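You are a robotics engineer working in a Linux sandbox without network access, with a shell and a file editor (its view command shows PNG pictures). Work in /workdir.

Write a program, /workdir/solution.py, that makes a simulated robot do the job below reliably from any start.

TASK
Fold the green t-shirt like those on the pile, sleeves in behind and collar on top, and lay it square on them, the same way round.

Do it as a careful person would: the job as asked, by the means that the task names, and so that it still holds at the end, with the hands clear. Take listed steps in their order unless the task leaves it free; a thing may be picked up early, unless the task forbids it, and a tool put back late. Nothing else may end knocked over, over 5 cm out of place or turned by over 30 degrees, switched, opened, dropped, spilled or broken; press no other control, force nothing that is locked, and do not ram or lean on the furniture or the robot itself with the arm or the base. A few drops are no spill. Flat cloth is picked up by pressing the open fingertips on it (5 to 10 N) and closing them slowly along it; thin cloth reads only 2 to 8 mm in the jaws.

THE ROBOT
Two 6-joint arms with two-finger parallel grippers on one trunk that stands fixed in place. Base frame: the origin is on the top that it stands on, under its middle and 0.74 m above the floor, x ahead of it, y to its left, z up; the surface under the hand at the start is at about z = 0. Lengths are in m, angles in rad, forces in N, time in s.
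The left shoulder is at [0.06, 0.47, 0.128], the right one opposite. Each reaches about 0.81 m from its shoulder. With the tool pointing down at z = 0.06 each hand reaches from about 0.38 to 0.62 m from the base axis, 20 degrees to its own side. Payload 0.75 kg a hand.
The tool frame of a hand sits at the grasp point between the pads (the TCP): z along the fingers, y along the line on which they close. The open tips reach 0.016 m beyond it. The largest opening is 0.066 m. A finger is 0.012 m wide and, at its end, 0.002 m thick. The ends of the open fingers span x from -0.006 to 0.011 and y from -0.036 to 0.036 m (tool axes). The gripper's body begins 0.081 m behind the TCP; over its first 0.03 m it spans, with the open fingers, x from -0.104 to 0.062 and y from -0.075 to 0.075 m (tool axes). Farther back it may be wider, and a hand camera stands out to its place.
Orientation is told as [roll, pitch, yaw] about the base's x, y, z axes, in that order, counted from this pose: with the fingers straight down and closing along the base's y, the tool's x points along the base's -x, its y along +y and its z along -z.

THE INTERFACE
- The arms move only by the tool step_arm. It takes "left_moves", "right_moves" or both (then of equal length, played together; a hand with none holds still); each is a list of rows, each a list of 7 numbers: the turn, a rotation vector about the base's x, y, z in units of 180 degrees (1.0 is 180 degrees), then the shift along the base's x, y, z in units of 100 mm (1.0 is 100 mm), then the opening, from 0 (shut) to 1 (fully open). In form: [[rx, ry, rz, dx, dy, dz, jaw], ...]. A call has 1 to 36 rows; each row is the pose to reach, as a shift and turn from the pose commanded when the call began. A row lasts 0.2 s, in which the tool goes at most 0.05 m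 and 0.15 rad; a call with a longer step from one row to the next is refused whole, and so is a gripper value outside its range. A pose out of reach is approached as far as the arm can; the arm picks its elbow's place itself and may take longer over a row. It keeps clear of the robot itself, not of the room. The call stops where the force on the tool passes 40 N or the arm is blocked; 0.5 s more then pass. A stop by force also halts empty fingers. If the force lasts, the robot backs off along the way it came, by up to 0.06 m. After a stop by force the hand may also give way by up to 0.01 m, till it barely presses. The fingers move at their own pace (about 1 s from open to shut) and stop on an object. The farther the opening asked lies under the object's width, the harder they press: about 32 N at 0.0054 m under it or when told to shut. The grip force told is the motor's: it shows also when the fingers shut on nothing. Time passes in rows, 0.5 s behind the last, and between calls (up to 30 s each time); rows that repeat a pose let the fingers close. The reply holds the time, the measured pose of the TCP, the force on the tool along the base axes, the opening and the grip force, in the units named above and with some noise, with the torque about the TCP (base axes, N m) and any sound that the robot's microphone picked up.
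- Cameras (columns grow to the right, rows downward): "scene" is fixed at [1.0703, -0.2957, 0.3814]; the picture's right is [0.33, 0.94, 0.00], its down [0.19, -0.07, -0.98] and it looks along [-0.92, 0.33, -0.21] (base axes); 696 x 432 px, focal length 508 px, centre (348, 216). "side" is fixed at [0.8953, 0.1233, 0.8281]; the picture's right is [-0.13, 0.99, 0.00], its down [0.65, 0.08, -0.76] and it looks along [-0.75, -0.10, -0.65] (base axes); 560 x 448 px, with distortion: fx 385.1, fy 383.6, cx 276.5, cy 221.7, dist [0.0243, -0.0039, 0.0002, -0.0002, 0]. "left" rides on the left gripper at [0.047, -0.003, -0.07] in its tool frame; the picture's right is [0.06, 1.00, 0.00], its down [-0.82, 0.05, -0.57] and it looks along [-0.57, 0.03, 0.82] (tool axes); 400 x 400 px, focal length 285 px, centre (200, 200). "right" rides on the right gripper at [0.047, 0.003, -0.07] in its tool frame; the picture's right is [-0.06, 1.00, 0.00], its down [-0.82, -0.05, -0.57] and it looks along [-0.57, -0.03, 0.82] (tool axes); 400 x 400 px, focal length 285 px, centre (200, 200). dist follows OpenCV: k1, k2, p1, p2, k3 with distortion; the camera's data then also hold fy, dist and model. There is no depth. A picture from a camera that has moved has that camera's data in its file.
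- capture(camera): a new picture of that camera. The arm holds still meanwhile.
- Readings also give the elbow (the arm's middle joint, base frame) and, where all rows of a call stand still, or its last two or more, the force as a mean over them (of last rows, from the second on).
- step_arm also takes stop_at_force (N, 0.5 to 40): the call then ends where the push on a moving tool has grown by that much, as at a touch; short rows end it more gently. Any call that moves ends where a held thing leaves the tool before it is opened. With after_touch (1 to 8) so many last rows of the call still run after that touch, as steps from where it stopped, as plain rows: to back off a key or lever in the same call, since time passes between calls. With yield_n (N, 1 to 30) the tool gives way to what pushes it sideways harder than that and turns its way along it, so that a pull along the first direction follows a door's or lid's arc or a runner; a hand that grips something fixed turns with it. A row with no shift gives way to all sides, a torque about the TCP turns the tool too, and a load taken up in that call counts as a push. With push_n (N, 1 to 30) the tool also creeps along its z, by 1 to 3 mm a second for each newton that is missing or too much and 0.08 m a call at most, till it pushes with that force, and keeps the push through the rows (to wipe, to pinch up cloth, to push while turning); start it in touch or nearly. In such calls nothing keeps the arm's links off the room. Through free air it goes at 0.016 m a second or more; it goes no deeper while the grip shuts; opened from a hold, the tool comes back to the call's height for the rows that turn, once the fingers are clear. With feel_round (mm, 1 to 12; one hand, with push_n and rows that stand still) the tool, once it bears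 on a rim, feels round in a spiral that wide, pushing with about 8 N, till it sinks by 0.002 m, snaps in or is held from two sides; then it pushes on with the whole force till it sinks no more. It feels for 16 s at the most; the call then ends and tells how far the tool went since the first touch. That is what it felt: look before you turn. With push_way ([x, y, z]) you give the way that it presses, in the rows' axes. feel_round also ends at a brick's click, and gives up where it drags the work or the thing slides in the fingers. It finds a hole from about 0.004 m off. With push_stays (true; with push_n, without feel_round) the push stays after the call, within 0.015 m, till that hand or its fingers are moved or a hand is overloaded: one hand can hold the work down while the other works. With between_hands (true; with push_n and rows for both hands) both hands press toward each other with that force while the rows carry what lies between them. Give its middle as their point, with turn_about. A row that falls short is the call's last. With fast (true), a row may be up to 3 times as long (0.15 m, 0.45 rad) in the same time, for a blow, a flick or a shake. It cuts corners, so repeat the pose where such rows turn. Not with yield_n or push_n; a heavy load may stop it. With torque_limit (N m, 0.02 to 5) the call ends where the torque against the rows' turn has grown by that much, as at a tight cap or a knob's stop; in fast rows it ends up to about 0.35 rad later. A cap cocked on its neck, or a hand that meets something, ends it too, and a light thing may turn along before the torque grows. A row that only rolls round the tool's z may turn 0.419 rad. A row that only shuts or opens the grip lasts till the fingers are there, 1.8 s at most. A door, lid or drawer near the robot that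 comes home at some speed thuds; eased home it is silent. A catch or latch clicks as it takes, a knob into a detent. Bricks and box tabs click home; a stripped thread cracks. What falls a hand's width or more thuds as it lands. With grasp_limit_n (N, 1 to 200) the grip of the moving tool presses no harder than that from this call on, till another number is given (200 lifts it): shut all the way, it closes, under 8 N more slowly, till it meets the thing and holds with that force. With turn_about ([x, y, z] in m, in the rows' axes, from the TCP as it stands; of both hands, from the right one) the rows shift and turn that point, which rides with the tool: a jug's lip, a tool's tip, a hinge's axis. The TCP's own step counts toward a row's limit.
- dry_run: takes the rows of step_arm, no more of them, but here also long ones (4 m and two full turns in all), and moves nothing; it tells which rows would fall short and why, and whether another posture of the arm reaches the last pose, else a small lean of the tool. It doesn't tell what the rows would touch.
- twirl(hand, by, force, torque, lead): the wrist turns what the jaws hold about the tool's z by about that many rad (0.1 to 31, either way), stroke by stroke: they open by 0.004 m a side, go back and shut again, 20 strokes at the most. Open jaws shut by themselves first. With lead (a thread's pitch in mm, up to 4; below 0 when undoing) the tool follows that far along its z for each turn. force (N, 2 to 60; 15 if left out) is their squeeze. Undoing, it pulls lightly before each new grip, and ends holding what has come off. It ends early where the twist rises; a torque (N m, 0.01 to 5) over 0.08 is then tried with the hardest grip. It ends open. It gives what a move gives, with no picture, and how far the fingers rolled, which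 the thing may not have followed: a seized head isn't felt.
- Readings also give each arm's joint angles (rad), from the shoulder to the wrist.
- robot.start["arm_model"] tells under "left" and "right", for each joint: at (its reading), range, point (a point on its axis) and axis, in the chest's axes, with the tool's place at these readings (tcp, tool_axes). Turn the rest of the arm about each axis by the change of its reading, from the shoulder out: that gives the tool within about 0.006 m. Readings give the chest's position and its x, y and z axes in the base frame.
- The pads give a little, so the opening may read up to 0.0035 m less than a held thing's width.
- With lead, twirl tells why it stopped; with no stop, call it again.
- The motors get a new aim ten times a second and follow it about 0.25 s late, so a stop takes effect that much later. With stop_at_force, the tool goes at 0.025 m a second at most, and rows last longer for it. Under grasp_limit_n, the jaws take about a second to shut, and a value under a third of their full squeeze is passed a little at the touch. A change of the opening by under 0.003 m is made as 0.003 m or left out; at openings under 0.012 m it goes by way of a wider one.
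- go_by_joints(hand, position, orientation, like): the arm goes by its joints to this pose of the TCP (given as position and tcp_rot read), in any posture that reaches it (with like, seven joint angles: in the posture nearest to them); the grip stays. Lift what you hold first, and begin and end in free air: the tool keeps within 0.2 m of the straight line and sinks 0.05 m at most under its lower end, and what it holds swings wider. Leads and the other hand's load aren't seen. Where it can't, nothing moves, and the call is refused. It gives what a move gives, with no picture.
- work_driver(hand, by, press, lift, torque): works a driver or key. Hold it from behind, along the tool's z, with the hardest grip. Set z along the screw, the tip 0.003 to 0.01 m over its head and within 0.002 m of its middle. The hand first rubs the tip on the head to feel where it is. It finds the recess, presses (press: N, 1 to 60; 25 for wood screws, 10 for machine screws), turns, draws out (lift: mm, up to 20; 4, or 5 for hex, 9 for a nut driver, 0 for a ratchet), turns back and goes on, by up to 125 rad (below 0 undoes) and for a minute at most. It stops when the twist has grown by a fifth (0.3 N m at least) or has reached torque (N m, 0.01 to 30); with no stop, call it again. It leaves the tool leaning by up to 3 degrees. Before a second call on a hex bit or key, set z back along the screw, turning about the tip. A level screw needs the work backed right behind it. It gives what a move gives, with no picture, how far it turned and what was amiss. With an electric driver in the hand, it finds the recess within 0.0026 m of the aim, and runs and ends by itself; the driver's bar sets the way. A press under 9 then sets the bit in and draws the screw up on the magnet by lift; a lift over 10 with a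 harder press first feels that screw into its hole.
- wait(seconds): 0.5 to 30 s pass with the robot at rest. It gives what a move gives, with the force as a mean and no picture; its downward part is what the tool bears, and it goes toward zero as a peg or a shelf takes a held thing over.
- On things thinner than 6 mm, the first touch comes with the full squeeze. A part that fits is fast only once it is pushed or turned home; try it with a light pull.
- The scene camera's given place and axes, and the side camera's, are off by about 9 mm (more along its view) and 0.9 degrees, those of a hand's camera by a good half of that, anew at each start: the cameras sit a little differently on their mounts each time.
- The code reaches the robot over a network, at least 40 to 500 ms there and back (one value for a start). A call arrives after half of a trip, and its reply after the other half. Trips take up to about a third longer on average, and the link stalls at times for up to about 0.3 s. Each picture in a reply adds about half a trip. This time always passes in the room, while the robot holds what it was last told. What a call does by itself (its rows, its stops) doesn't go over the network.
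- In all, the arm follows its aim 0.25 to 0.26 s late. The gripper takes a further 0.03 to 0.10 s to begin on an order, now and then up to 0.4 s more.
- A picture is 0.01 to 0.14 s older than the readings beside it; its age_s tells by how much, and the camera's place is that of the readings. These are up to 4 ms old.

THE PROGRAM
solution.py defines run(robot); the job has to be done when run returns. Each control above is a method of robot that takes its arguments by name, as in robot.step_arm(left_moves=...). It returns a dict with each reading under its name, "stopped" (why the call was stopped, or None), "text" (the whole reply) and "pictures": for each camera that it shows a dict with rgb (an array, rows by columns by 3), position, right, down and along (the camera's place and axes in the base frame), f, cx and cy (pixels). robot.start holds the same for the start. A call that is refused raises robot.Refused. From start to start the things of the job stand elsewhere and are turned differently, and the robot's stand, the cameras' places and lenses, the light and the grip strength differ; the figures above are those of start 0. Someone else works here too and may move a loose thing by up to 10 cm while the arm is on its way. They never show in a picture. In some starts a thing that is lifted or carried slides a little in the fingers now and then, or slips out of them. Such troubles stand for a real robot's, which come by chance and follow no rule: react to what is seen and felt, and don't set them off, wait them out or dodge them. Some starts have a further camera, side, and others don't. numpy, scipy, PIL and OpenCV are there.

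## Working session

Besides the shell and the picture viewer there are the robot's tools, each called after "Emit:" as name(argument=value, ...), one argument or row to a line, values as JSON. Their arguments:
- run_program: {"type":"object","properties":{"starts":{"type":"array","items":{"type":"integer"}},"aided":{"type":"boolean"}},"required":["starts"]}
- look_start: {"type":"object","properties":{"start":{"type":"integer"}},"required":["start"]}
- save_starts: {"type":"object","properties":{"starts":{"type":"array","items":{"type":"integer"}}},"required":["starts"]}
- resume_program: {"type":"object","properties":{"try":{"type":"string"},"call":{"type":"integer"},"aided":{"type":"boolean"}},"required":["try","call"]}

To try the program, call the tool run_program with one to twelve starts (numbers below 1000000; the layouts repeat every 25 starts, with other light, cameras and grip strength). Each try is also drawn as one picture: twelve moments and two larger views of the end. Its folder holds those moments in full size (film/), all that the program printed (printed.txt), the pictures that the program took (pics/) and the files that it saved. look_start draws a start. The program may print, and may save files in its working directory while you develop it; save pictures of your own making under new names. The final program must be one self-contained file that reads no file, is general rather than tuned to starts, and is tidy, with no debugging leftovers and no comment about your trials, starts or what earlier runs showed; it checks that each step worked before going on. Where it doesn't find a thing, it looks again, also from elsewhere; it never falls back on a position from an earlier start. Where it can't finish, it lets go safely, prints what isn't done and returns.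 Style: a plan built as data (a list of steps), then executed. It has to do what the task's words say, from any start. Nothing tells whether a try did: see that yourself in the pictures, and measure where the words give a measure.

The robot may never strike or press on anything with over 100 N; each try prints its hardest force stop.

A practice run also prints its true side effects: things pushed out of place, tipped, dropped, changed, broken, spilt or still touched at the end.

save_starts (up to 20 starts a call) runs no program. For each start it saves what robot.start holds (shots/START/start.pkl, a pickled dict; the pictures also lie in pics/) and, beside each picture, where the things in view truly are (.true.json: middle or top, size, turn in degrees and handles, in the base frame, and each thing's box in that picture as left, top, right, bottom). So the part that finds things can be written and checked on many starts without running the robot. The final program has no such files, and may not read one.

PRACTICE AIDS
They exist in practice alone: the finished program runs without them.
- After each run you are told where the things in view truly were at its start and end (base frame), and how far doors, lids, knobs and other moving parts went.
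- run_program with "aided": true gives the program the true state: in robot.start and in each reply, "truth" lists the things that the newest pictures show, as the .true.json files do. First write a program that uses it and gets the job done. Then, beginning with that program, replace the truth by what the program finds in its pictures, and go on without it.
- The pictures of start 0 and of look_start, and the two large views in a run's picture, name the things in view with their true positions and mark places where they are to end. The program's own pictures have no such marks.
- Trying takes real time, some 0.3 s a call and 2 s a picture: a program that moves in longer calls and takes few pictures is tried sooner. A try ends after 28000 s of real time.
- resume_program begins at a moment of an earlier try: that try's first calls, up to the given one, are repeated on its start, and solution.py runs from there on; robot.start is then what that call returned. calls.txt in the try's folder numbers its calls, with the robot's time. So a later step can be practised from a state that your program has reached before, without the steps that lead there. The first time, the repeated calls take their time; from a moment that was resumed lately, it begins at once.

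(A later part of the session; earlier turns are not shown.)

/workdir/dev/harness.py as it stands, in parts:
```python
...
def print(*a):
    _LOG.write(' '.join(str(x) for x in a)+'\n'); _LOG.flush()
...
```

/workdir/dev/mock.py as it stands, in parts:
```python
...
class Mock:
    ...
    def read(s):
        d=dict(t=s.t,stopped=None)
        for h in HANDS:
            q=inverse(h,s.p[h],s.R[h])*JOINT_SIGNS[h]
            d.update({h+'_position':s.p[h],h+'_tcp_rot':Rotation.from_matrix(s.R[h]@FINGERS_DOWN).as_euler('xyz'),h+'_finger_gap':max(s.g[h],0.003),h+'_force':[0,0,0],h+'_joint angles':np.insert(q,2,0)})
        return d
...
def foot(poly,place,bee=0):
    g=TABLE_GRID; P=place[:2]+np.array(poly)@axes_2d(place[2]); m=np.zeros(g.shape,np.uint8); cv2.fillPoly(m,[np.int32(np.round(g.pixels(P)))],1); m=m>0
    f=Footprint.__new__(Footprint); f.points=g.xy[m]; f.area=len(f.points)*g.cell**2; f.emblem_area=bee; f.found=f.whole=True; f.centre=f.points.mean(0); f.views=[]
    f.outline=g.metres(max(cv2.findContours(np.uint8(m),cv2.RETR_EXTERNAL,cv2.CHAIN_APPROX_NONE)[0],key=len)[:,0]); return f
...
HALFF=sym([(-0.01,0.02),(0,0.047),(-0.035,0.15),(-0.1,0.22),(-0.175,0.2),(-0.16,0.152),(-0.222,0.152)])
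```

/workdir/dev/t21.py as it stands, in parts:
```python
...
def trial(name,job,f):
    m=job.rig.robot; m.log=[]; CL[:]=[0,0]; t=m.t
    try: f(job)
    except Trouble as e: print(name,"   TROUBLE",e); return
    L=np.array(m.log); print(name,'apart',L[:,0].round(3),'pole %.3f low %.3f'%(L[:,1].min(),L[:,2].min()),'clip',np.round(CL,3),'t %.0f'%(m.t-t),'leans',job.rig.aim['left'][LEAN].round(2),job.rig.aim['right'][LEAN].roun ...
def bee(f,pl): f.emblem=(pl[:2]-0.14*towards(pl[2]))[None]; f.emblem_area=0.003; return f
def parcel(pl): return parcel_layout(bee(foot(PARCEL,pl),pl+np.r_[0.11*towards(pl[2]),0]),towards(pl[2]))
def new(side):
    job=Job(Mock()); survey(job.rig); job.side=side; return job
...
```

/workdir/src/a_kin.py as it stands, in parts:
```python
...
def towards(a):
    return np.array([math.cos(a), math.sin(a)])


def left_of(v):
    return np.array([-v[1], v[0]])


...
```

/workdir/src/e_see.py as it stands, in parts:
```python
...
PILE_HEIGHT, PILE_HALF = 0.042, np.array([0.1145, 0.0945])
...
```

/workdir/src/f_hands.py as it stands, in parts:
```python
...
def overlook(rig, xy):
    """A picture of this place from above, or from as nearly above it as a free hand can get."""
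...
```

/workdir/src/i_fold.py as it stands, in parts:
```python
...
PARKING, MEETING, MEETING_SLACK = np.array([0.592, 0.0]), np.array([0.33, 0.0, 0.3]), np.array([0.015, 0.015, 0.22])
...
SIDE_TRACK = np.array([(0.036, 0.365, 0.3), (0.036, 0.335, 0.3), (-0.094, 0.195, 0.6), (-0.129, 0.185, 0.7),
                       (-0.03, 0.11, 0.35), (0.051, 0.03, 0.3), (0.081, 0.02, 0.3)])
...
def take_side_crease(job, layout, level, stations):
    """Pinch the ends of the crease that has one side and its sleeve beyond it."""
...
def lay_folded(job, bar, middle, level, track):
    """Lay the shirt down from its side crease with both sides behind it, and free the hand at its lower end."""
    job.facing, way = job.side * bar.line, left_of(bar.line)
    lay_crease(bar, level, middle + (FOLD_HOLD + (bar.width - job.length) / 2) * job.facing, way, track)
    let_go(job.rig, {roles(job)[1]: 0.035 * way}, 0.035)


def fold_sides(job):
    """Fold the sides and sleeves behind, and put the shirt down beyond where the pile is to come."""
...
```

```bash
cd /workdir && cat > dev/t30.py <<'E'
import sys,re,glob,numpy as np,ast
r=int(sys.argv[1])
for d in sorted(glob.glob(f'runs/{r:03d}_start*')):
    print('==',d)
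    stop=''
    L=open(d+'/log.txt').read().split('\n')
    for i,l in enumerate(L):
        if 'passed its limit' in l: stop='STOP'
        if l.startswith('PUSH'): print('  ',l,stop); stop=''
        if l.startswith('>> stack') or l.startswith('>> return'): print('  ',l)
        if l.startswith('SEEN'):
            s=ast.literal_eval(L[i+1].split('SLABS')[1].strip())
            seen=np.array([float(x) for x in re.findall(r'\[(.*?)\]',l)[0].split()])
            if len(s)==2:
                s.sort(key=lambda x:x[0][2])
                a,b=[np.array(x[0][:2]) for x in s]; A=np.array([[np.cos(seen[2]),np.sin(seen[2])],[-np.sin(seen[2]),np.cos(seen[2])]])
                print('       seen',seen,'low',a,s[0][1],'top-low(u,v) mm',(A@(b-a)*1000).round(),'dyaw',None if s[0][1] is None else round(s[1][1]-s[0][1],1),'seen-top',(A@(seen[:2]-b)*1000).round())
E
python dev/t30.py 26 | cut -c1-150 | head -230
```

```text
== runs/026_start100
       seen [0.304 0.486 3.204] low [0.309 0.48 ] 89.0 top-low(u,v) mm [ 2. -3.] dyaw 2.0 seen-top [ 3. -3.]
   PUSH left lean 0.35 [0.297 0.621] [0.322 0.1  ] STOP
       seen [0.321 0.272 3.259] low [0.32 0.27] 95.0 top-low(u,v) mm [-1.  0.] dyaw 1.0 seen-top [-0. -2.]
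   PUSH left lean 0.35 [0.313 0.407] [0.329 0.1  ] 
       seen [0.347 0.008 3.294] low [0.346 0.   ] 96.0 top-low(u,v) mm [ 0. -4.] dyaw 0.0 seen-top [-3. -4.]
   >> stack
       seen [0.346 0.031 3.39 ] low [0.347 0.021] 103.0 top-low(u,v) mm [ 0. -6.] dyaw -1.0 seen-top [-2. -4.]
   PUSH right lean 0.54 [ 0.37  -0.105] [0.307 0.155] STOP
       seen [0.33  0.131 3.232] low [0.331 0.123] 95.0 top-low(u,v) mm [ 1. -5.] dyaw -1.0 seen-top [-0. -3.]
   PUSH left lean 0.15 [ 0.34  -0.001] [0.311 0.39 ] 
       seen [0.314 0.491 3.143] low [0.318 0.486] 91.0 top-low(u,v) mm [ 1. -2.] dyaw -1.0 seen-top [ 3. -3.]
== runs/026_start102
       seen [ 0.287 -0.381  0.056] low [ 0.291 -0.38 ] -91.0 top-low(u,v) mm [ 2. -3.] dyaw 2.0 seen-top [-6.  2.]
   PUSH right lean 0.34 [ 0.284 -0.516] [ 0.276 -0.198] STOP
       seen [ 0.283 -0.214 -0.072] low [ 0.288 -0.23 ] -95.0 top-low(u,v) mm [ 0. 10.] dyaw 2.0 seen-top [-6.  6.]
   PUSH right lean 0.35 [ 0.264 -0.348] [ 0.273 -0.171] 
       seen [ 0.306 -0.073 -0.114] low [ 0.31 -0.09] -99.0 top-low(u,v) mm [-0. 10.] dyaw 2.0 seen-top [-6.  6.]
   PUSH right lean 0.34 [ 0.31 -0.21] [ 0.344 -0.084] 
       seen [0.315 0.014 0.117] low [0.323 0.01 ] -84.0 top-low(u,v) mm [-3. -1.] dyaw 2.0 seen-top [-4.  6.]
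   >> stack
   >> return_pile
       seen [0.309 0.007 0.065] low [0.325 0.009] -81.0 top-low(u,v) mm [ 2. -4.] dyaw 4.0 seen-top [-18.   3.]
   PUSH left lean 0.35 [0.3   0.141] [ 0.317 -0.123] 
       seen [ 0.324 -0.215  0.012] low [ 0.342 -0.215] -89.0 top-low(u,v) mm [ 1. -6.] dyaw 6.0 seen-top [-19.   6.]
   PUSH right lean 0.35 [ 0.329 -0.08 ] [ 0.313 -0.265] 
       seen [ 0.321 -0.362 -0.022] low [ 0.341 -0.362] -89.0 top-low(u,v) mm [ 0. -6.] dyaw 6.0 seen-top [-20.   6.]
== runs/026_start103
       seen [ 0.314  0.488 -3.074] low [0.309 0.48 ] 89.0 top-low(u,v) mm [ 2. -3.] dyaw 2.0 seen-top [-7. -5.]
   PUSH left lean 0.35 [0.308 0.623] [0.325 0.1  ] STOP
       seen [0.336 0.346 3.32 ] low [0.325 0.343] 96.0 top-low(u,v) mm [-2.  2.] dyaw 3.0 seen-top [-10.  -3.]
   PUSH left lean 0.32 [0.334 0.482] [0.375 0.208] 
       seen [0.327 0.118 2.993] low [0.318 0.124] 78.0 top-low(u,v) mm [1. 9.] dyaw 2.0 seen-top [-10.  -5.]
   PUSH left lean 0.34 [0.317 0.256] [0.29  0.097] 
       seen [0.327 0.004 3.294] low [ 0.314 -0.004] 96.0 top-low(u,v) mm [-2. -3.] dyaw 2.0 seen-top [-12.  -3.]
   >> stack
       seen [0.328 0.024 3.276] low [0.315 0.01 ] 95.0 top-low(u,v) mm [ -3. -10.] dyaw 1.0 seen-top [-11.  -2.]
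   PUSH right lean 0.35 [ 0.346 -0.11 ] [0.315 0.123] 
       seen [0.306 0.216 3.267] low [0.294 0.205] 94.0 top-low(u,v) mm [-3. -7.] dyaw 1.0 seen-top [-10.  -3.]
   PUSH left lean 0.34 [0.309 0.08 ] [0.295 0.388] 
       seen [ 0.302  0.488 -3.197] low [0.295 0.489] 84.0 top-low(u,v) mm [-0.  5.] dyaw 2.0 seen-top [-7. -4.]
== runs/026_start104
       seen [0.419 0.479 3.173] low [0.409 0.48 ] 89.0 top-low(u,v) mm [ 2. -3.] dyaw 2.0 seen-top [-12.   4.]
   PUSH left lean 0.34 [0.405 0.613] [0.416 0.346] 
       seen [0.449 0.251 3.409] low [0.439 0.253] 104.0 top-low(u,v) mm [-3. -2.] dyaw 1.0 seen-top [-6.  7.]
   PUSH left lean 0.05 [0.594 0.291] [0.426 0.245] 
       seen [0.311 0.214 3.409] low [0.3   0.213] 104.0 top-low(u,v) mm [-4. -2.] dyaw 1.0 seen-top [-7.  4.]
   PUSH left lean 0.34 [0.294 0.349] [0.34  0.101] STOP
       seen [0.32  0.188 3.425] low [0.31  0.187] 104.0 top-low(u,v) mm [-4. -3.] dyaw 1.0 seen-top [-6.  5.]
   PUSH left lean 0.34 [0.3   0.323] [0.353 0.115] 
       seen [0.349 0.018 3.285] low [0.339 0.017] 97.0 top-low(u,v) mm [-5. -4.] dyaw 0.0 seen-top [-5.  5.]
   >> stack
       seen [0.343 0.026 3.486] low [0.342 0.043] 105.0 top-low(u,v) mm [-4. -5.] dyaw 0.0 seen-top [ 9. 21.]
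   PUSH right lean 0.36 [ 0.356 -0.115] [0.274 0.169] 
       seen [0.339 0.241 2.807] low [0.347 0.254] 69.0 top-low(u,v) mm [ 1. -4.] dyaw 0.0 seen-top [ 2. 19.]
   PUSH left lean 0.34 [0.296 0.113] [0.412 0.379] 
       seen [0.416 0.472 3.102] low [0.414 0.49 ] 85.0 top-low(u,v) mm [-2. -1.] dyaw 0.0 seen-top [-1. 19.]
== runs/026_start106
       seen [0.556 0.406 2.405] low [0.557 0.404] 44.0 top-low(u,v) mm [ 1. -4.] dyaw 2.0 seen-top [2. 3.]
   PUSH left lean 0.05 [0.627 0.518] [0.579 0.472] 
       seen [0.537 0.372 2.555] low [0.537 0.374] 51.0 top-low(u,v) mm [-2. -0.] dyaw 4.0 seen-top [1. 2.]
   PUSH left lean 0.05 [0.628 0.468] [0.579 0.383] 
       seen [0.5   0.308 2.526] low [0.502 0.312] 51.0 top-low(u,v) mm [-2.  1.] dyaw 2.0 seen-top [1. 3.]
       seen [0.499 0.309 2.509] low [0.502 0.312] 51.0 top-low(u,v) mm [-2.  1.] dyaw 2.0 seen-top [3. 3.]
       seen [0.499 0.309 2.535] low [0.502 0.312] 51.0 top-low(u,v) mm [-2.  1.] dyaw 2.0 seen-top [3. 3.]
       seen [0.499 0.309 2.535] low [0.502 0.312] 51.0 top-low(u,v) mm [-2.  1.] dyaw 2.0 seen-top [3. 3.]
       seen [0.499 0.309 2.509] low [0.502 0.312] 51.0 top-low(u,v) mm [-2.  1.] dyaw 2.0 seen-top [3. 3.]
   PUSH left lean 0.35 [0.417 0.201] [0.487 0.324] 
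       seen [0.562 0.384 2.388] low [0.563 0.387] 45.0 top-low(u,v) mm [0. 1.] dyaw 0.0 seen-top [-1.  1.]
   PUSH left lean 0.05 [0.626 0.503] [0.574 0.458] 
       seen [0.54  0.351 2.524] low [0.539 0.353] 53.0 top-low(u,v) mm [-4. -1.] dyaw 1.0 seen-top [2. 2.]
   PUSH left lean 0.05 [0.624 0.451] [0.588 0.397] 
       seen [0.52  0.317 2.544] low [0.52  0.319] 55.0 top-low(u,v) mm [-3. -1.] dyaw 0.0 seen-top [2. 3.]
   PUSH left lean 0.35 [0.449 0.202] [0.512 0.312] 
       seen [0.563 0.39  2.476] low [0.563 0.39 ] 51.0 top-low(u,v) mm [-3. -2.] dyaw 0.0 seen-top [3. 2.]
== runs/026_start107
       seen [ 0.337 -0.437  0.028] low [ 0.341 -0.43 ] -91.0 top-low(u,v) mm [ 2. -3.] dyaw 2.0 seen-top [-6. -4.]
   PUSH right lean 0.35 [ 0.338 -0.572] [ 0.337 -0.1  ] 
       seen [ 0.34  -0.007  0.082] low [ 0.343 -0.003] -85.0 top-low(u,v) mm [-3.  0.] dyaw 0.0 seen-top [-0. -4.]
   >> stack
       seen [0.343 0.002 0.135] low [0.344 0.002] -84.0 top-low(u,v) mm [-0.  4.] dyaw 2.0 seen-top [-1. -4.]
   PUSH left lean 0.54 [0.334 0.14 ] [ 0.368 -0.126] 
       seen [ 0.349 -0.217 -0.093] low [ 0.351 -0.223] -95.0 top-low(u,v) mm [0. 9.] dyaw 0.0 seen-top [-3. -3.]
   PUSH right lean 0.35 [ 0.356 -0.082] [ 0.329 -0.338] 
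       seen [ 0.342 -0.438 -0.015] low [ 0.347 -0.439] -91.0 top-low(u,v) mm [-0.  5.] dyaw 0.0 seen-top [-5. -4.]
== runs/026_start109
       seen [0.556 0.408 2.404] low [0.557 0.404] 44.0 top-low(u,v) mm [ 1. -4.] dyaw 2.0 seen-top [3. 1.]
   PUSH left lean 0.05 [0.627 0.52 ] [0.579 0.473] 
       seen [0.538 0.373 2.545] low [0.538 0.374] 51.0 top-low(u,v) mm [-3. -1.] dyaw 3.0 seen-top [2. 2.]
   PUSH left lean 0.05 [0.63  0.468] [0.558 0.348] 
       seen [0.471 0.279 2.444] low [0.474 0.284] 47.0 top-low(u,v) mm [-1.  4.] dyaw 2.0 seen-top [0. 1.]
       seen [0.47  0.279 2.444] low [0.474 0.284] 47.0 top-low(u,v) mm [-1.  4.] dyaw 2.0 seen-top [1. 2.]
   PUSH left lean 0.30 [0.41  0.153] [0.572 0.358] 
       seen [0.547 0.437 2.96 ] low [0.553 0.425] 75.0 top-low(u,v) mm [ 5. -7.] dyaw 3.0 seen-top [ 3. -4.]
   PUSH left lean 0.35 [0.512 0.306] [0.526 0.401] 
       seen [0.561 0.51  2.956] low [0.569 0.5  ] 74.0 top-low(u,v) mm [ 5. -6.] dyaw 3.0 seen-top [ 4. -2.]
   PUSH left lean 0.05 [0.608 0.634] [0.589 0.495] 
       seen [0.536 0.401 2.863] low [0.543 0.408] 71.0 top-low(u,v) mm [3. 9.] dyaw 1.0 seen-top [ 2. -0.]
   PUSH left lean 0.35 [0.465 0.281] [0.483 0.382] 
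       seen [0.561 0.452 2.651] low [0.56  0.456] 61.0 top-low(u,v) mm [-3.  3.] dyaw 0.0 seen-top [0. 0.]
   PUSH left lean 0.05 [0.613 0.572] [0.581 0.515] 
       seen [0.545 0.415 2.728] low [0.548 0.418] 65.0 top-low(u,v) mm [0. 4.] dyaw 0.0 seen-top [ 1. -1.]
   PUSH left lean 0.04 [0.629 0.52 ] [0.538 0.312] 
       seen [0.435 0.27  2.304] low [0.442 0.276] 40.0 top-low(u,v) mm [-0.  7.] dyaw 0.0 seen-top [1. 2.]
   PUSH left lean 0.35 [0.528 0.367] [0.479 0.325] 
       seen [0.407 0.244 2.372] low [0.409 0.248] 45.0 top-low(u,v) mm [-1.  3.] dyaw 0.0 seen-top [0. 1.]
   PUSH left lean 0.23 [0.472 0.368] [0.267 0.096] 
       seen [3.31e-01 2.00e-03 3.32e+00] low [0.33 0.01] 97.0 top-low(u,v) mm [3. 9.] dyaw 2.0 seen-top [-2. -1.]
   >> stack
   >> return_pile
       seen [ 3.360e-01 -1.000e-03  3.363e+00] low [0.33 0.01] 97.0 top-low(u,v) mm [3. 9.] dyaw 2.0 seen-top [-6.  3.]
   PUSH right lean 0.36 [ 0.331 -0.142] [0.285 0.15 ] 
       seen [0.371 0.217 2.658] low [0.363 0.22 ] 66.0 top-low(u,v) mm [-5. -1.] dyaw -4.0 seen-top [-4.  0.]
   PUSH left lean 0.34 [0.288 0.108] [0.463 0.359] 
       seen [0.539 0.422 2.378] low [0.533 0.43 ] 45.0 top-low(u,v) mm [-8. -2.] dyaw -1.0 seen-top [-2.  4.]
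== runs/026_start111
       seen [0.413 0.483 3.154] low [0.409 0.48 ] 89.0 top-low(u,v) mm [ 2. -3.] dyaw 2.0 seen-top [-6.  0.]
   PUSH left lean 0.34 [0.401 0.618] [0.407 0.35 ] 
       seen [0.445 0.254 3.425] low [0.44  0.255] 104.0 top-low(u,v) mm [0. 0.] dyaw 3.0 seen-top [-5.  2.]
   PUSH left lean 0.05 [0.59  0.296] [0.422 0.247] 
       seen [0.307 0.21  3.486] low [0.3   0.212] 106.0 top-low(u,v) mm [-2.  2.] dyaw 3.0 seen-top [-3.  2.]
   PUSH left lean 0.34 [0.285 0.346] [0.346 0.102] STOP
       seen [0.343 0.089 3.407] low [0.336 0.089] 102.0 top-low(u,v) mm [-2. -1.] dyaw 3.0 seen-top [-4.  3.]
       seen [0.342 0.089 3.425] low [0.336 0.089] 102.0 top-low(u,v) mm [-2. -1.] dyaw 3.0 seen-top [-3.  3.]
   PUSH right lean 0.35 [ 0.38  -0.041] [0.362 0.022] 
       seen [0.338 0.113 3.398] low [0.332 0.11 ] 103.0 top-low(u,v) mm [-3. -4.] dyaw 1.0 seen-top [-3.  3.]
   PUSH left lean 0.35 [0.335 0.251] [0.367 0.117] 
       seen [0.353 0.017 3.276] low [0.346 0.016] 98.0 top-low(u,v) mm [-4. -4.] dyaw 0.0 seen-top [-4.  4.]
   >> stack
       seen [0.348 0.039 3.259] low [0.346 0.032] 99.0 top-low(u,v) mm [ -0. -10.] dyaw -2.0 seen-top [-3.  3.]
   PUSH left lean 0.35 [0.193 0.03 ] [0.287 0.046] 
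       seen [0.411 0.047 3.281] low [0.402 0.037] 98.0 top-low(u,v) mm [ -8. -12.] dyaw -2.0 seen-top [-3.  3.]
   PUSH right lean 0.54 [ 0.42  -0.091] [0.389 0.114] 
       seen [0.405 0.215 3.057] low [0.395 0.218] 86.0 top-low(u,v) mm [-5. -0.] dyaw -1.0 seen-top [-5.  3.]
   PUSH left lean 0.35 [0.399 0.08 ] [0.419 0.383] 
       seen [0.412 0.483 3.137] low [0.4   0.485] 89.0 top-low(u,v) mm [-5.  2.] dyaw -2.0 seen-top [-7. -0.]
== runs/026_start113
       seen [ 0.542 -0.427  0.813] low [ 0.545 -0.416] -46.0 top-low(u,v) mm [ 2. -4.] dyaw 2.0 seen-top [-12.  -2.]
   PUSH right lean 0.05 [ 0.621 -0.533] [ 0.514 -0.442] 
       seen [ 0.464 -0.345  0.721] low [ 0.477 -0.346] -51.0 top-low(u,v) mm [ 1. 11.] dyaw 1.0 seen-top [-11.  -1.]
   PUSH right lean 0.28 [ 0.538 -0.46 ] [ 0.305 -0.116] 
       seen [ 0.333 -0.013  0.1  ] low [ 0.33  -0.011] -84.0 top-low(u,v) mm [7. 0.] dyaw 0.0 seen-top [-4. -3.]
   >> stack
   >> return_pile
       seen [ 0.334 -0.018  0.065] low [ 0.33  -0.009] -85.0 top-low(u,v) mm [7. 5.] dyaw 0.0 seen-top [ -4. -14.]
   PUSH left lean 0.50 [0.302 0.118] [ 0.328 -0.159] 
       seen [ 0.403 -0.235  0.426] low [ 0.403 -0.226] -65.0 top-low(u,v) mm [4. 7.] dyaw 0.0 seen-top [ -8. -15.]
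   PUSH right lean 0.32 [ 0.329 -0.121] [ 0.455 -0.373] 
       seen [ 0.552 -0.432  0.77 ] low [ 0.551 -0.417] -46.0 top-low(u,v) mm [3. 6.] dyaw 1.0 seen-top [-12. -17.]
== runs/026_start114
       seen [ 0.284 -0.382  0.002] low [ 0.291 -0.38 ] -91.0 top-low(u,v) mm [ 2. -3.] dyaw 2.0 seen-top [-9.  1.]
   PUSH right lean 0.34 [ 0.274 -0.517] [ 0.283 -0.199] STOP
       seen [ 0.291 -0.278 -0.047] low [ 0.295 -0.289] -94.0 top-low(u,v) mm [2. 8.] dyaw 1.0 seen-top [-6.  3.]
   PUSH right lean 0.35 [ 0.28  -0.412] [ 0.321 -0.1  ] 
       seen [ 0.312 -0.003  0.126] low [ 0.321 -0.01 ] -85.0 top-low(u,v) mm [-4.  3.] dyaw 2.0 seen-top [-4.  5.]
   >> stack
       seen [0.313 0.    0.152] low [ 0.321 -0.009] -85.0 top-low(u,v) mm [-2.  6.] dyaw 2.0 seen-top [-4.  4.]
   PUSH left lean 0.44 [0.302 0.137] [ 0.34  -0.128] 
       seen [ 0.325 -0.209 -0.049] low [ 0.331 -0.218] -94.0 top-low(u,v) mm [-0.  6.] dyaw 0.0 seen-top [-6.  3.]
   PUSH right lean 0.35 [ 0.336 -0.074] [ 0.31  -0.273] 
       seen [ 0.312 -0.375 -0.024] low [ 0.322 -0.378] -92.0 top-low(u,v) mm [-1.  1.] dyaw 0.0 seen-top [-9.  2.]
       seen [ 0.312 -0.375 -0.041] low [ 0.322 -0.378] -92.0 top-low(u,v) mm [-1.  1.] dyaw 0.0 seen-top [-9.  2.]
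   PUSH right lean 0.35 [ 0.304 -0.51 ] [ 0.337 -0.1  ] STOP
       seen [ 0.323 -0.283 -0.014] low [ 0.331 -0.291] -90.0 top-low(u,v) mm [-2.  5.] dyaw 0.0 seen-top [-6.  3.]
   PUSH right lean 0.35 [ 0.32  -0.418] [ 0.338 -0.1  ] STOP
       seen [ 0.324 -0.265  0.004] low [ 0.334 -0.273] -90.0 top-low(u,v) mm [-2.  5.] dyaw 0.0 seen-top [-8.  3.]
   PUSH right lean 0.35 [ 0.322 -0.4  ] [ 0.337 -0.1  ] STOP
       seen [ 0.326 -0.232  0.047] low [ 0.336 -0.24 ] -89.0 top-low(u,v) mm [-3.  4.] dyaw 0.0 seen-top [-7.  4.]
   PUSH right lean 0.35 [ 0.326 -0.367] [ 0.333 -0.1  ] STOP
       seen [ 0.328 -0.18   0.074] low [ 0.338 -0.187] -86.0 top-low(u,v) mm [-3.  2.] dyaw 0.0 seen-top [-7.  6.]
   PUSH right lean 0.35 [ 0.331 -0.316] [ 0.332 -0.1  ] STOP
       seen [ 0.334 -0.128  0.1  ] low [ 0.343 -0.132] -85.0 top-low(u,v) mm [-4.  0.] dyaw 0.0 seen-top [-5.  4.]
   PUSH right lean 0.35 [ 0.341 -0.263] [ 0.332 -0.1  ] STOP
       seen [ 0.336 -0.081  0.126] low [ 0.344 -0.084] -84.0 top-low(u,v) mm [-3.  0.] dyaw 0.0 seen-top [-5.  4.]
   PUSH right lean 0.34 [ 0.382 -0.211] [ 0.373 -0.087] 
       seen [ 0.319 -0.009  0.3  ] low [ 0.328 -0.013] -73.0 top-low(u,v) mm [-2.  3.] dyaw 0.0 seen-top [-5.  4.]
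   >> stack
       seen [ 0.319 -0.009  0.326] low [ 0.328 -0.013] -73.0 top-low(u,v) mm [-2.  3.] dyaw 0.0 seen-top [-5.  4.]
   PUSH left lean 0.42 [0.297 0.127] [ 0.374 -0.107] 
       seen [ 0.354 -0.185 -0.069] low [ 0.364 -0.15 ] -88.0 top-low(u,v) mm [ -1. -37.] dyaw -5.0 seen-top [-6.  2.]
   PUSH right lean 0.35 [ 0.372 -0.051] [ 0.335 -0.275] 
       seen [ 0.333 -0.378 -0.015] low [ 0.343 -0.3  ] -76.0 top-low(u,v) mm [  0. -79.] dyaw -14.0 seen-top [-9.  1.]
   PUSH right lean 0.35 [ 0.488 -0.38 ] [ 0.423 -0.379] 
       seen [ 0.292 -0.368 -0.033] low [ 0.302 -0.291] -77.0 top-low(u,v) mm [  1. -79.] dyaw -14.0 seen-top [-8.  2.]
   PUSH right lean 0.35 [ 0.287 -0.503] [ 0.29  -0.408] 
       seen [ 0.292 -0.31   0.011] low [ 0.302 -0.282] -76.0 top-low(u,v) mm [ -3. -29.] dyaw -14.0 seen-top [-7.  1.]
   PUSH right lean 0.35 [ 0.27  -0.175] [ 0.276 -0.286] 
       seen [ 0.304 -0.381  0.081] low [ 0.313 -0.353] -73.0 top-low(u,v) mm [ -2. -29.] dyaw -14.0 seen-top [-9.  2.]
== runs/026_start115
       seen [ 0.542 -0.417  0.849] low [ 0.545 -0.416] -46.0 top-low(u,v) mm [ 2. -4.] dyaw 2.0 seen-top [-5.  5.]
   PUSH right lean 0.05 [ 0.617 -0.53 ] [ 0.533 -0.47 ] 
       seen [ 0.491 -0.37   0.742] low [ 0.503 -0.378] -51.0 top-low(u,v) mm [1. 9.] dyaw 2.0 seen-top [-4.  5.]
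   PUSH right lean 0.33 [ 0.575 -0.476] [ 0.294 -0.113] 
       seen [ 0.276 -0.016  0.459] low [ 0.286 -0.027] -66.0 top-low(u,v) mm [4. 9.] dyaw 0.0 seen-top [-8.  5.]
   PUSH right lean 0.35 [ 0.138 -0.086] [ 0.212 -0.06 ] 
       seen [0.306 0.003 0.509] low [ 0.321 -0.009] -61.0 top-low(u,v) mm [ 1. 13.] dyaw -1.0 seen-top [-9.  5.]
   >> stack
       seen [0.307 0.005 0.509] low [ 0.319 -0.007] -63.0 top-low(u,v) mm [ 3. 16.] dyaw -1.0 seen-top [-8.  1.]
   PUSH left lean 0.35 [0.241 0.123] [ 0.37  -0.108] STOP
       seen [ 0.361 -0.089  0.509] low [ 0.364 -0.086] -64.0 top-low(u,v) mm [ 3. -1.] dyaw 0.0 seen-top [-7.  0.]
   PUSH right lean 0.15 [0.3   0.028] [ 0.48  -0.343] 
       seen [ 0.566 -0.4    0.788] low [ 0.572 -0.401] -51.0 top-low(u,v) mm [1. 3.] dyaw 1.0 seen-top [-5.  2.]
== runs/026_start118
       seen [ 0.336 -0.434  0.066] low [ 0.341 -0.43 ] -91.0 top-low(u,v) mm [ 2. -3.] dyaw 2.0 seen-top [-7. -1.]
   PUSH right lean 0.35 [ 0.339 -0.569] [ 0.334 -0.1  ] STOP
       seen [ 0.334 -0.229  0.117] low [ 0.342 -0.23 ] -84.0 top-low(u,v) mm [-1.  1.] dyaw 0.0 seen-top [-7.  1.]
   PUSH right lean 0.35 [ 0.34  -0.364] [ 0.329 -0.1  ] STOP
       seen [ 0.335 -0.148  0.126] low [ 0.342 -0.151] -83.0 top-low(u,v) mm [-1.  1.] dyaw 0.0 seen-top [-6.  3.]
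   PUSH right lean 0.34 [ 0.362 -0.281] [ 0.355 -0.107] 
       seen [ 0.321 -0.021  0.317] low [ 0.328 -0.026] -72.0 top-low(u,v) mm [0. 4.] dyaw -1.0 seen-top [-5.  3.]
   >> stack
       seen [ 0.322 -0.015  0.326] low [ 0.328 -0.025] -72.0 top-low(u,v) mm [ 2. 10.] dyaw 0.0 seen-top [-5.  2.]
   PUSH left lean 0.42 [0.3   0.121] [ 0.377 -0.113] 
       seen [ 0.343 -0.199 -0.077] low [ 0.35  -0.204] -92.0 top-low(u,v) mm [-0.  6.] dyaw -2.0 seen-top [-7. -2.]
   PUSH right lean 0.35 [ 0.348 -0.064] [ 0.324 -0.335] 
       seen [ 0.345 -0.432  0.066] low [ 0.355 -0.43 ] -88.0 top-low(u,v) mm [-2. -2.] dyaw 1.0 seen-top [-8.  1.]
```

```bash
cd /workdir && cat dev/t21.py dev/t22.py dev/lib.py | cut -c1-240; cat dev/mockrun.py | cut -c1-200
```

```text
exec(open('/workdir/dev/mock.py').read()); VERB=False; CHECK=True
_fit=fitted; CL=[0,0]
def fitted(hand,pose):
    r=_fit(hand,pose); CL[0]=max(CL[0],abs(r[YAW]-pose[YAW])); CL[1]=max(CL[1],norm(r[:3]-pose[:3])); return r
def trial(name,job,f):
    m=job.rig.robot; m.log=[]; CL[:]=[0,0]; t=m.t
    try: f(job)
    except Trouble as e: print(name,"   TROUBLE",e); return
    L=np.array(m.log); print(name,'apart',L[:,0].round(3),'pole %.3f low %.3f'%(L[:,1].min(),L[:,2].min()),'clip',np.round(CL,3),'t %.0f'%(m.t-t),'leans',job.rig.aim['left'][LEAN].round(2),job.rig.aim['right'][LEAN].round(2))
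def bee(f,pl): f.emblem=(pl[:2]-0.14*towards(pl[2]))[None]; f.emblem_area=0.003; return f
def parcel(pl): return parcel_layout(bee(foot(PARCEL,pl),pl+np.r_[0.11*towards(pl[2]),0]),towards(pl[2]))
def new(side):
    job=Job(Mock()); survey(job.rig); job.side=side; return job
for side in (1,-1):
  for a in (0,math.pi):
    job=new(side); pl=np.r_[(0.565 if a==0 else 0.18),0,a]; f=bee(foot(FLAT,pl),pl); job.shirt=lambda *a:f
    trial(f'side {side} half {a:.1f}',job,fold_in_half)
    for da,off in zip((0,0.1,-0.1,0,0),[(0,0,0),(0.025,0.027,0.32),(0.025,-0.027,-0.32),(-0.025,0.027,-0.32),(0.025,0.027,-0.32)]):
        job=new(side); pl=np.r_[np.array([0.315,0])-0.04*side*left_of(towards(a))+0.111*towards(a),a+da]; f=bee(foot(HALFF,pl),pl); job.shirt=lambda *a:f; job.facing=towards(a)
        trial(f'  sides {da}',job,fold_sides)
        pile=MEETING+off+(0,0,math.pi*(side<0)); line=side*towards(pile[2])
        def g(job,lay,level): overlook(job.rig,lay.place[:2]-0.11*lay.up); lay_folded(job,take_side_crease(job,lay,level,[(pile[:2],line)]),pile[:2],PILE_HEIGHT,SIDE_TRACK)
        trial(f'     stack {pile}',job,lambda job:g(job,parcel(np.r_[PARKING,side*math.pi/2]),0))
        trial(f'     again',job,lambda job:g(job,parcel(pile),PILE_HEIGHT))
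exec(open('/workdir/dev/mock.py').read())
import time
obs=np.vstack([FIXTURES,PARKING + np.array(list(itertools.product((-0.115, -0.05, 0.02, 0.09), np.linspace(-0.14, 0.14, 15))))])
def route(p,goal,slack,obs,hands):
    for k in range(8):
        if np.all(offset_of(p,goal)<slack): return p
        t=time.time()
        try: n=first_push(p,goal,slack,obs,hands)
        except Trouble as e: print('    ',e,time.time()-t); return p
        h,poses,way=push_track(p,n,obs,hands); print('    ',h,'lean %.2f'%(poses[0][LEAN]@towards(p[2]+push_for(p,n)[0])),'face',round(push_for(p,n)[0]/1.57),push_for(p,n)[1],'->',n,'%.1fs'%(time.time()-t)); p=n
for name,(x,y,a) in {'A':(0.307,0.483,181),'A2':(0.407,0.483,181),'B':(0.293,-0.383,1),'B2':(0.343,-0.433,1),'C':(0.559,0.407,136),'D':(0.549,-0.417,46)}.items():
    h=np.array([x,y,math.radians(a)]); print(name)
    p=route(h,np.r_[MEETING[:2],nearest_yaw(MEETING[2],h[2])],MEETING_SLACK,obs,[nearest(HANDS,h[:2])]); print('  back')
    goal=h.copy()
    while clearance(goal, FIXTURES) < 0.016: goal[:2] += 0.002 * unit(goal[:2] - SHOULDER[nearest(HANDS,goal[:2])][:2])
    route(p,goal,np.array([0.01,0.01,0.12]),FIXTURES,HANDS)
import pickle,glob,sys,json,re,os
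for f in sorted(glob.glob('/workdir/src/[a-y]_*.py')): exec(open(f).read())
sys.path.insert(0,'/workdir/dev'); from mont import mont
np.set_printoptions(precision=3,suppress=True,linewidth=220)
def mkview(d,err=None):
    v=View.__new__(View); v.hand=d['hand']; v.joints=d['joints']; v.rgb=d['rgb']; v.focal=d['focal']; v.centre=d['centre']; v.mount=d['mount']; v.mount_axes=d['mount_axes']; v.truth=d['truth']; v.n=d['n']
    v.clear=np.full(v.rgb.shape[:2],255,np.uint8)
    for o in FINGER_OUTLINES: cv2.fillPoly(v.clear,[np.int32(np.array(o)*v.clear.shape[::-1])],0)
    return v.correct(d['error'] if err is None else err[v.hand])
def load(r): return pickle.load(open(f'{r}/log.pkl','rb'))
def runs(n): return sorted(glob.glob(f'/workdir/runs/{n:03d}_*'),key=lambda r:int(re.findall(r'start(\d+)',r)[0]))
def stno(r): return int(re.findall(r'start(\d+)',r)[0])
PILES={0:(0.307,0.483,91),1:(0.307,0.483,91),2:(0.293,-0.383,-89),3:(0.307,0.483,91),4:(0.407,0.483,91),5:(0.407,0.483,91),6:(0.559,0.407,46),7:(0.343,-0.433,-89),9:(0.559,0.407,46),11:(0.407,0.483,91),13:(0.549,-0.417,-44),15:(0.549,-0.417
def rect(x,y,a,w=0.189,l=0.229):
    return np.array([[-w,-l],[w,-l],[w,l],[-w,l]])/2@rot_z(math.radians(a))[:2,:2].T+[x,y]
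def ortho(V,G=None,z=0.005,truth=True,flip=True):
    G=G or Grid((0.0,-0.42),(0.76,0.42),0.0015)
    acc=np.zeros(G.shape+(3,)); w=np.zeros(G.shape)
    for v in V:
        c,s=G.warp(v,z); d=cv2.distanceTransform(np.uint8(s),cv2.DIST_L2,3).clip(0,60)**4
        d=d*np.where(c.max(-1)<25,0.01,1)
        acc+=c*d[...,None]; w+=d
    im=(acc/np.maximum(w,1e-9)[...,None]).astype(np.uint8)[...,::-1].copy()
    t=[x for x in (V[-1].truth or []) if 'green' in x['name']]
    if t and truth:
        for k,p in enumerate(t[0]['own_corners']+[t[0]['neck']]):
            cv2.circle(im,np.int32(G.pixels(p[:2])),4,[(255,0,0),(255,128,0),(0,0,255),(255,0,255),(0,255,255)][k],-1)
    return im,G
def show(im): return cv2.rotate(im[::-1],cv2.ROTATE_90_COUNTERCLOCKWISE).copy()  # x up, y left
import os,sys; os.chdir('/workdir/tmp')
src=open('/workdir/dev/mock.py').read().split('\n',1)[1]
exec(open('/workdir/solution.py').read()); exec(src); VERB=False
F=int(sys.argv[1]); HOME=np.array([0.307,0.483,3.16]) if F==2 else np.array([0.293,-0.383,0.02]); STATE=dict(pile=HOME); ST=3 if F==2 else 94
if 'ERRS' in globals(): ERRS[ST]={h:[0]*12 for h in HANDS}
def tour(rig): return []
def calibrate(v): return {h:np.zeros(12) for h in HANDS},500
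def bee(f,pl,u=-0.14): f.emblem=(pl[:2]+u*towards(pl[2]))[None]; f.emblem_area=0.003; return f
def pilefoot(pl): return bee(foot(PARCEL,pl),pl,-0.03)
_fp=first_push
def first_push(*a): STATE['pile']=_fp(*a); return STATE['pile']
_FP=Footprint
def scene():
    t=TAG[0]; STATE[t]=STATE.get(t,0)+1; a=math.pi*(F==2); place=np.r_[0.18 if F==2 else 0.565,0,a]
    if t in('clear_lane',''): return foot(PARCEL,np.r_[0.3,0,0.5])
    if t=='spread_by_ends': return foot(sym([(0.13,0.08),(-0.13,0.24)]),np.r_[0.33,0,0.1])
    if t=='spread_again': return foot(FLAT,place)
    if t=='lay_by_hem' or t=='fold_in_half': return bee(foot(FLAT,place),place)
    if t=='fold_sides' and STATE[t]==1: pl=np.r_[np.array([0.315,0])-0.04*(3-2*F)*left_of(towards(a))+0.111*towards(a),a]; return bee(foot(HALFF,pl),pl)
    return pilefoot(np.r_[PARKING,(3-2*F)*math.pi/2])
def FP(views,z=0.006,colours=(GREEN,)):
    if ORANGE in colours or z>0.052: f=pilefoot(STATE['pile']+[0,0.017*(TAG[0]=='stack'),0]); f.views=views; return f
    f=scene() if len(views)>1 or TAG[0]=='stack' else foot(PARCEL,np.r_[0.33,0,0.5]); f.views=views; return f
class Footprint(_FP):
    def __new__(cls,*a,**k): return FP(*a,**k) if a else object.__new__(_FP)
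run(Mock())
```

```bash
cd /workdir && cat dev/mock.py | cut -c1-260; cat > dev/t31.py <<'E'
exec(open('/workdir/dev/t21.py').read().split("for side in (1,-1):")[0])
side=-1; a=0
for off in [(0,0,0),(0,0,-0.3),(0,0,-0.5),(0,0,-0.7),(0,0,-0.9),(0,0,0.5),(0,0,0.8),(0,0.06,0),(0,0.06,-0.4),(0,0.1,-0.4),(0,0.1,-0.7),(0.04,0.06,-0.4),(0,-0.06,0),(0,-0.06,-0.4),(0,-0.06,0.4),(0,0.06,0.4),(0.06,0,0.4),(-0.04,0,0),(-0.04,0.06,-0.4)]:
    job=new(side); pl=np.r_[np.array([0.315,0])-0.04*side*left_of(towards(a))+0.111*towards(a),a]; f=bee(foot(HALFF,pl),pl); job.shirt=lambda *a:f; job.facing=towards(a)
    job.rig.robot.log=[]; CHECK=False; fold_sides(job); CHECK=True
    pile=MEETING+off+(0,0,math.pi*(side<0)); line=side*towards(pile[2])
    def g(job,lay,level): overlook(job.rig,lay.place[:2]-0.11*lay.up); lay_folded(job,take_side_crease(job,lay,level,[(pile[:2],line)]),pile[:2],PILE_HEIGHT,SIDE_TRACK)
    trial(f'stack {np.array(off)}',job,lambda job:g(job,parcel(np.r_[PARKING,side*math.pi/2]),0))
    trial(f'     again',job,lambda job:g(job,parcel(pile),PILE_HEIGHT))
E
time python dev/t31.py
```

```text
exec(open('/workdir/dev/lib.py').read())
class Refused(Exception): pass
class Mock:
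    Refused=Refused
    def __init__(s):
        s.p={h:home(h)[:3] for h in HANDS}; s.R={h:FINGERS_DOWN.copy() for h in HANDS}; s.g={h:0.066 for h in HANDS}; s.t=0; s.start=s.read(); s.log=[]
    def read(s):
        d=dict(t=s.t,stopped=None)
        for h in HANDS:
            q=inverse(h,s.p[h],s.R[h])*JOINT_SIGNS[h]
            d.update({h+'_position':s.p[h],h+'_tcp_rot':Rotation.from_matrix(s.R[h]@FINGERS_DOWN).as_euler('xyz'),h+'_finger_gap':max(s.g[h],0.003),h+'_force':[0,0,0],h+'_joint angles':np.insert(q,2,0)})
        return d
    def step_arm(s,fast=False,**k):
        n=0; P={}
        for h in HANDS:
            if h+'_moves' in k:
                r=np.array(k[h+'_moves']); n=len(r); assert n<=36
                p0,R0=s.p[h],s.R[h]; P[h]=[]
                for row in r:
                    p=p0+row[3:6]/10; R=turn(row[:3]*math.pi)@R0
                    assert norm(p-s.p[h])<=0.05*(3 if fast else 1)+1e-6 and norm(turn_of(R@s.R[h].T))<=0.15*(3 if fast else 1)+1e-6,(norm(p-s.p[h]),norm(turn_of(R@s.R[h].T)))
                    q=inverse(h,p,R)
                    if not (np.all(q>JOINT_LOW-0.03) and np.all(q<JOINT_HIGH+0.03)) or norm(forward(h,q)[0]-p)>0.002: print('   LIMIT',h,p,q)
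                    s.p[h],s.R[h],s.g[h]=p,R,row[6]*0.066; P[h].append((p,R))
        s.t+=0.2*n+0.7
        if CHECK:
            A=[]
            for i in range(n):
                for h in P: s.p[h],s.R[h]=P[h][i]
                A.append(apart(s))
            s.log.append(np.min(A,0)); s.worst=np.argmin(A,0)
        if VERB: print(f'  t={s.t:.1f} n={n}',*[f'{h[0]} {pose_of(h,s.p[h],s.R[h],s.g[h])}' for h in P])
        return s.read()
    def capture(s,camera):
        if camera not in HANDS: return {}
        h=camera; return dict(pictures={h:dict(rgb=np.zeros((400,400,3),np.uint8),f=285,cx=200,cy=200,position=s.p[h],right=s.R[h][:,0],down=s.R[h][:,1],along=s.R[h][:,2])})
VERB=True; CHECK=False
def foot(poly,place,bee=0):
    g=TABLE_GRID; P=place[:2]+np.array(poly)@axes_2d(place[2]); m=np.zeros(g.shape,np.uint8); cv2.fillPoly(m,[np.int32(np.round(g.pixels(P)))],1); m=m>0
    f=Footprint.__new__(Footprint); f.points=g.xy[m]; f.area=len(f.points)*g.cell**2; f.emblem_area=bee; f.found=f.whole=True; f.centre=f.points.mean(0); f.views=[]
    f.outline=g.metres(max(cv2.findContours(np.uint8(m),cv2.RETR_EXTERNAL,cv2.CHAIN_APPROX_NONE)[0],key=len)[:,0]); return f
def sym(half): return half+[(u,-v) for u,v in half[::-1]]
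FLAT=sym([(-0.01,0.02),(0,0.047),(-0.035,0.15),(-0.1,0.245),(-0.175,0.205),(-0.16,0.152),(-0.42,0.152)])
BUNCH=sym([(-0.01,0.02),(0,0.047),(-0.05,0.14),(-0.12,0.2),(-0.175,0.19),(-0.16,0.152),(-0.42,0.152)])
STRIP=sym([(-0.01,0.02),(0,0.047),(-0.015,0.095),(-0.42,0.095)])
PARCEL=sym([(0.112,0.095),(-0.112,0.095)])
def _box(x0,x1,y,z0,z1): return np.array([(a,b,c) for a in np.linspace(x0,x1,6) for b in np.linspace(-y,y,7) for c in np.linspace(z0,z1,4)])
BODY=np.vstack([_box(-0.035,0.062,0.075,-0.13,-0.081),_box(-0.03,0.035,0.04,-0.25,-0.13),_box(-0.115,-0.03,0.03,-0.15,-0.07),_box(0.03,0.07,0.022,-0.09,-0.05),_box(-0.01,0.015,0.02,-0.05,0.016)])
from scipy.spatial import cKDTree
def cloud(h,p,R):
    q=inverse(h,p,R); elbow=SHOULDER[h]+UPPER_ARM*(rot_z(q[0])@rot_y(q[1]+ELBOW_SET))[:,2]; w=p-0.2*R[:,2]
    arm=np.array([elbow+s*(w-elbow)+0.03*np.array(d) for s in np.linspace(0,1,12) for d in [(1,0,0),(-1,0,0),(0,1,0),(0,-1,0),(0,0,1),(0,0,-1)]])
    return np.vstack([p+BODY@R.T,arm])
def apart(s):
    c=[cloud(h,s.p[h],s.R[h]) for h in HANDS]
    return cKDTree(c[0]).query(c[1])[0].min(), min(np.linalg.norm(x[:,:2],axis=1).min() for x in c), min(x[:len(BODY)-168,2].min() for x in c)
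HALFF=sym([(-0.01,0.02),(0,0.047),(-0.035,0.15),(-0.1,0.22),(-0.175,0.2),(-0.16,0.152),(-0.222,0.152)])
stack [0 0 0] apart [0.066 0.119 0.048 0.054 0.058 0.051 0.037 0.048 0.045] pole 0.067 low 0.039 clip [0 0] t 27 leans [-0.05 -0.33] [ 0.42 -0.18]
     again apart [0.044 0.056 0.04  0.044 0.047 0.05  0.044 0.055 0.052] pole 0.064 low 0.091 clip [0 0] t 24 leans [-0.05 -0.33] [ 0.42 -0.18]
stack [ 0.   0.  -0.3] apart [0.066 0.119 0.048 0.054 0.058 0.051 0.029 0.06  0.058] pole 0.074 low 0.039 clip [0 0] t 28 leans [-0.15 -0.3 ] [ 0.42 -0.08]
     again apart [0.054 0.065 0.049 0.055 0.059 0.056 0.036 0.067 0.064] pole 0.069 low 0.092 clip [0 0] t 23 leans [-0.15 -0.3 ] [ 0.42 -0.09]
stack [ 0.   0.  -0.5] apart [0.066 0.119 0.048 0.054 0.058 0.051 0.018 0.059 0.059] pole 0.090 low 0.039 clip [0 0] t 28 leans [-0.21 -0.26] [0.42 0.01]
     again apart [0.055 0.066 0.041 0.047 0.053 0.027 0.022 0.061 0.061] pole 0.085 low 0.093 clip [0 0] t 23 leans [-0.16 -0.27] [0.41 0.01]
stack [ 0.   0.  -0.7] apart [0.066 0.119 0.048 0.054 0.058 0.051 0.058 0.005 0.044 0.049] pole 0.107 low 0.039 clip [0 0] t 29 leans [-0.2  -0.28] [0.4 0.1]
     again apart [0.05  0.055 0.023 0.026 0.036 0.005 0.004 0.05  0.055] pole 0.100 low 0.095 clip [0 0] t 22 leans [-0.19 -0.26] [0.4  0.11]
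stack [ 0.   0.  -0.9] apart [0.066 0.119 0.048 0.054 0.058 0.042 0.03  0.001 0.016 0.019] pole 0.100 low 0.039 clip [0 0] t 29 leans [-0.12 -0.36] [0.38 0.18]
     again apart [0.03  0.054 0.002 0.006 0.006 0.002 0.002 0.023 0.026] pole 0.093 low 0.100 clip [0 0] t 22 leans [-0.12 -0.34] [0.38 0.19]
stack [0.  0.  0.5] apart [0.066 0.119 0.048 0.054 0.058 0.051 0.043 0.048 0.045] pole 0.051 low 0.039 clip [0 0] t 25 leans [ 0.11 -0.32] [0.46 0.04]
     again apart [0.044 0.061 0.04  0.044 0.047 0.05  0.049 0.055 0.052] pole 0.048 low 0.091 clip [0 0] t 23 leans [ 0.11 -0.32] [0.46 0.04]
stack [0.  0.  0.8] apart [0.066 0.119 0.048 0.054 0.058 0.051 0.043 0.048 0.045] pole 0.097 low 0.039 clip [0 0] t 23 leans [ 0.2  -0.27] [0.43 0.18]
     again apart [0.044 0.064 0.04  0.044 0.047 0.05  0.049 0.055 0.052] pole 0.097 low 0.091 clip [0 0] t 24 leans [ 0.2  -0.27] [0.43 0.18]
stack [0.   0.06 0.  ] apart [0.066 0.119 0.048 0.054 0.058 0.051 0.043 0.068 0.065] pole 0.055 low 0.039 clip [0 0] t 27 leans [-0.05 -0.33] [0.49 0.05]
     again apart [0.061 0.075 0.056 0.062 0.066 0.059 0.05  0.073 0.07 ] pole 0.051 low 0.086 clip [0 0] t 23 leans [-0.05 -0.33] [0.48 0.03]
stack [ 0.    0.06 -0.4 ] apart [0.066 0.119 0.048 0.054 0.058 0.051 0.046 0.072 0.074] pole 0.073 low 0.039 clip [0 0] t 28 leans [-0.18 -0.28] [0.5  0.26]
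     again apart [0.074 0.087 0.057 0.062 0.066 0.059 0.053 0.078 0.081] pole 0.068 low 0.080 clip [0 0] t 23 leans [-0.18 -0.28] [0.5  0.26]
stack [ 0.   0.1 -0.4] apart [0.066 0.119 0.048 0.054 0.058 0.051 0.062 0.077 0.08 ] pole 0.070 low 0.039 clip [0 0] t 28 leans [-0.18 -0.28] [0.55 0.46]
     again apart [0.091 0.097 0.063 0.068 0.069 0.067 0.068 0.083 0.085] pole 0.066 low 0.069 clip [0 0] t 23 leans [-0.18 -0.28] [0.54 0.46]
stack [ 0.   0.1 -0.7] apart [0.066 0.119 0.048 0.054 0.058 0.051 0.025 0.052 0.06 ] pole 0.088 low 0.039 clip [0 0] t 28 leans [-0.25 -0.22] [0.54 0.6 ]
     again apart [0.092 0.095 0.043 0.043 0.043 0.033 0.031 0.059 0.066] pole 0.080 low 0.063 clip [0 0] t 22 leans [-0.25 -0.22] [0.53 0.61]
stack [ 0.04  0.06 -0.4 ] apart [0.066 0.119 0.048 0.054 0.058 0.051 0.04  0.079 0.08 ] pole 0.099 low 0.039 clip [0 0] t 28 leans [-0.18 -0.28] [0.55 0.28]
     again apart [0.082 0.089 0.063 0.068 0.073 0.059 0.046 0.085 0.086] pole 0.094 low 0.075 clip [0 0] t 23 leans [-0.18 -0.28] [0.54 0.29]
stack [ 0.   -0.06  0.  ] apart [0.066 0.119 0.048 0.054 0.058 0.051 0.033 0.048 0.045] pole 0.081 low 0.039 clip [0 0] t 27 leans [-0.05 -0.33] [ 0.42 -0.18]
     again apart [0.044 0.056 0.04  0.044 0.047 0.05  0.04  0.055 0.052] pole 0.077 low 0.091 clip [0 0] t 24 leans [-0.05 -0.33] [ 0.42 -0.18]
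stack [ 0.   -0.06 -0.4 ] apart [0.066 0.119 0.048 0.054 0.058 0.051 0.005 0.049 0.046] pole 0.092 low 0.039 clip [0 0] t 29 leans [-0.18 -0.28] [ 0.32 -0.32]
     again apart [0.043 0.045 0.026 0.028 0.03  0.022 0.008 0.051 0.049] pole 0.088 low 0.091 clip [0 0] t 24 leans [-0.13 -0.29] [ 0.32 -0.32]
stack [ 0.   -0.06  0.4 ] apart [0.066 0.119 0.048 0.054 0.058 0.051 0.044 0.048 0.045] pole 0.065 low 0.039 clip [0 0] t 27 leans [ 0.08 -0.33] [ 0.46 -0.  ]
     again apart [0.044 0.063 0.04  0.044 0.047 0.05  0.051 0.055 0.052] pole 0.064 low 0.091 clip [0 0] t 24 leans [ 0.08 -0.33] [ 0.46 -0.  ]
stack [0.   0.06 0.4 ] apart [0.066 0.119 0.048 0.054 0.058 0.051 0.043 0.048 0.045] pole 0.077 low 0.039 clip [0 0] t 25 leans [ 0.08 -0.33] [ 0.46 -0.  ]
     again apart [0.044 0.059 0.04  0.044 0.047 0.05  0.049 0.055 0.052] pole 0.073 low 0.091 clip [0 0] t 23 leans [ 0.08 -0.33] [ 0.46 -0.  ]
stack [0.06 0.   0.4 ] apart [0.066 0.119 0.048 0.054 0.058 0.051 0.042 0.048 0.045] pole 0.113 low 0.039 clip [0 0] t 26 leans [ 0.08 -0.33] [ 0.46 -0.  ]
     again apart [0.044 0.061 0.04  0.044 0.047 0.05  0.049 0.055 0.052] pole 0.107 low 0.091 clip [0 0] t 23 leans [ 0.08 -0.33] [ 0.46 -0.  ]
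stack [-0.04  0.    0.  ] apart [0.066 0.119 0.048 0.054 0.058 0.051 0.041 0.048 0.045] pole 0.042 low 0.039 clip [0 0] t 26 leans [-0.05 -0.33] [ 0.42 -0.18]
     again apart [0.044 0.057 0.04  0.044 0.047 0.05  0.048 0.055 0.052] pole 0.033 low 0.091 clip [0 0] t 23 leans [-0.05 -0.33] [ 0.42 -0.18]
stack [-0.04  0.06 -0.4 ] apart [0.066 0.119 0.048 0.054 0.058 0.051 0.05  0.065 0.069] pole 0.047 low 0.039 clip [0 0] t 28 leans [-0.18 -0.28] [0.46 0.24]
     again apart [0.068 0.083 0.051 0.057 0.061 0.058 0.057 0.071 0.075] pole 0.043 low 0.084 clip [0 0] t 23 leans [-0.18 -0.28] [0.45 0.24]
real	0m14.180s
user	0m14.214s
sys	0m0.076s
```

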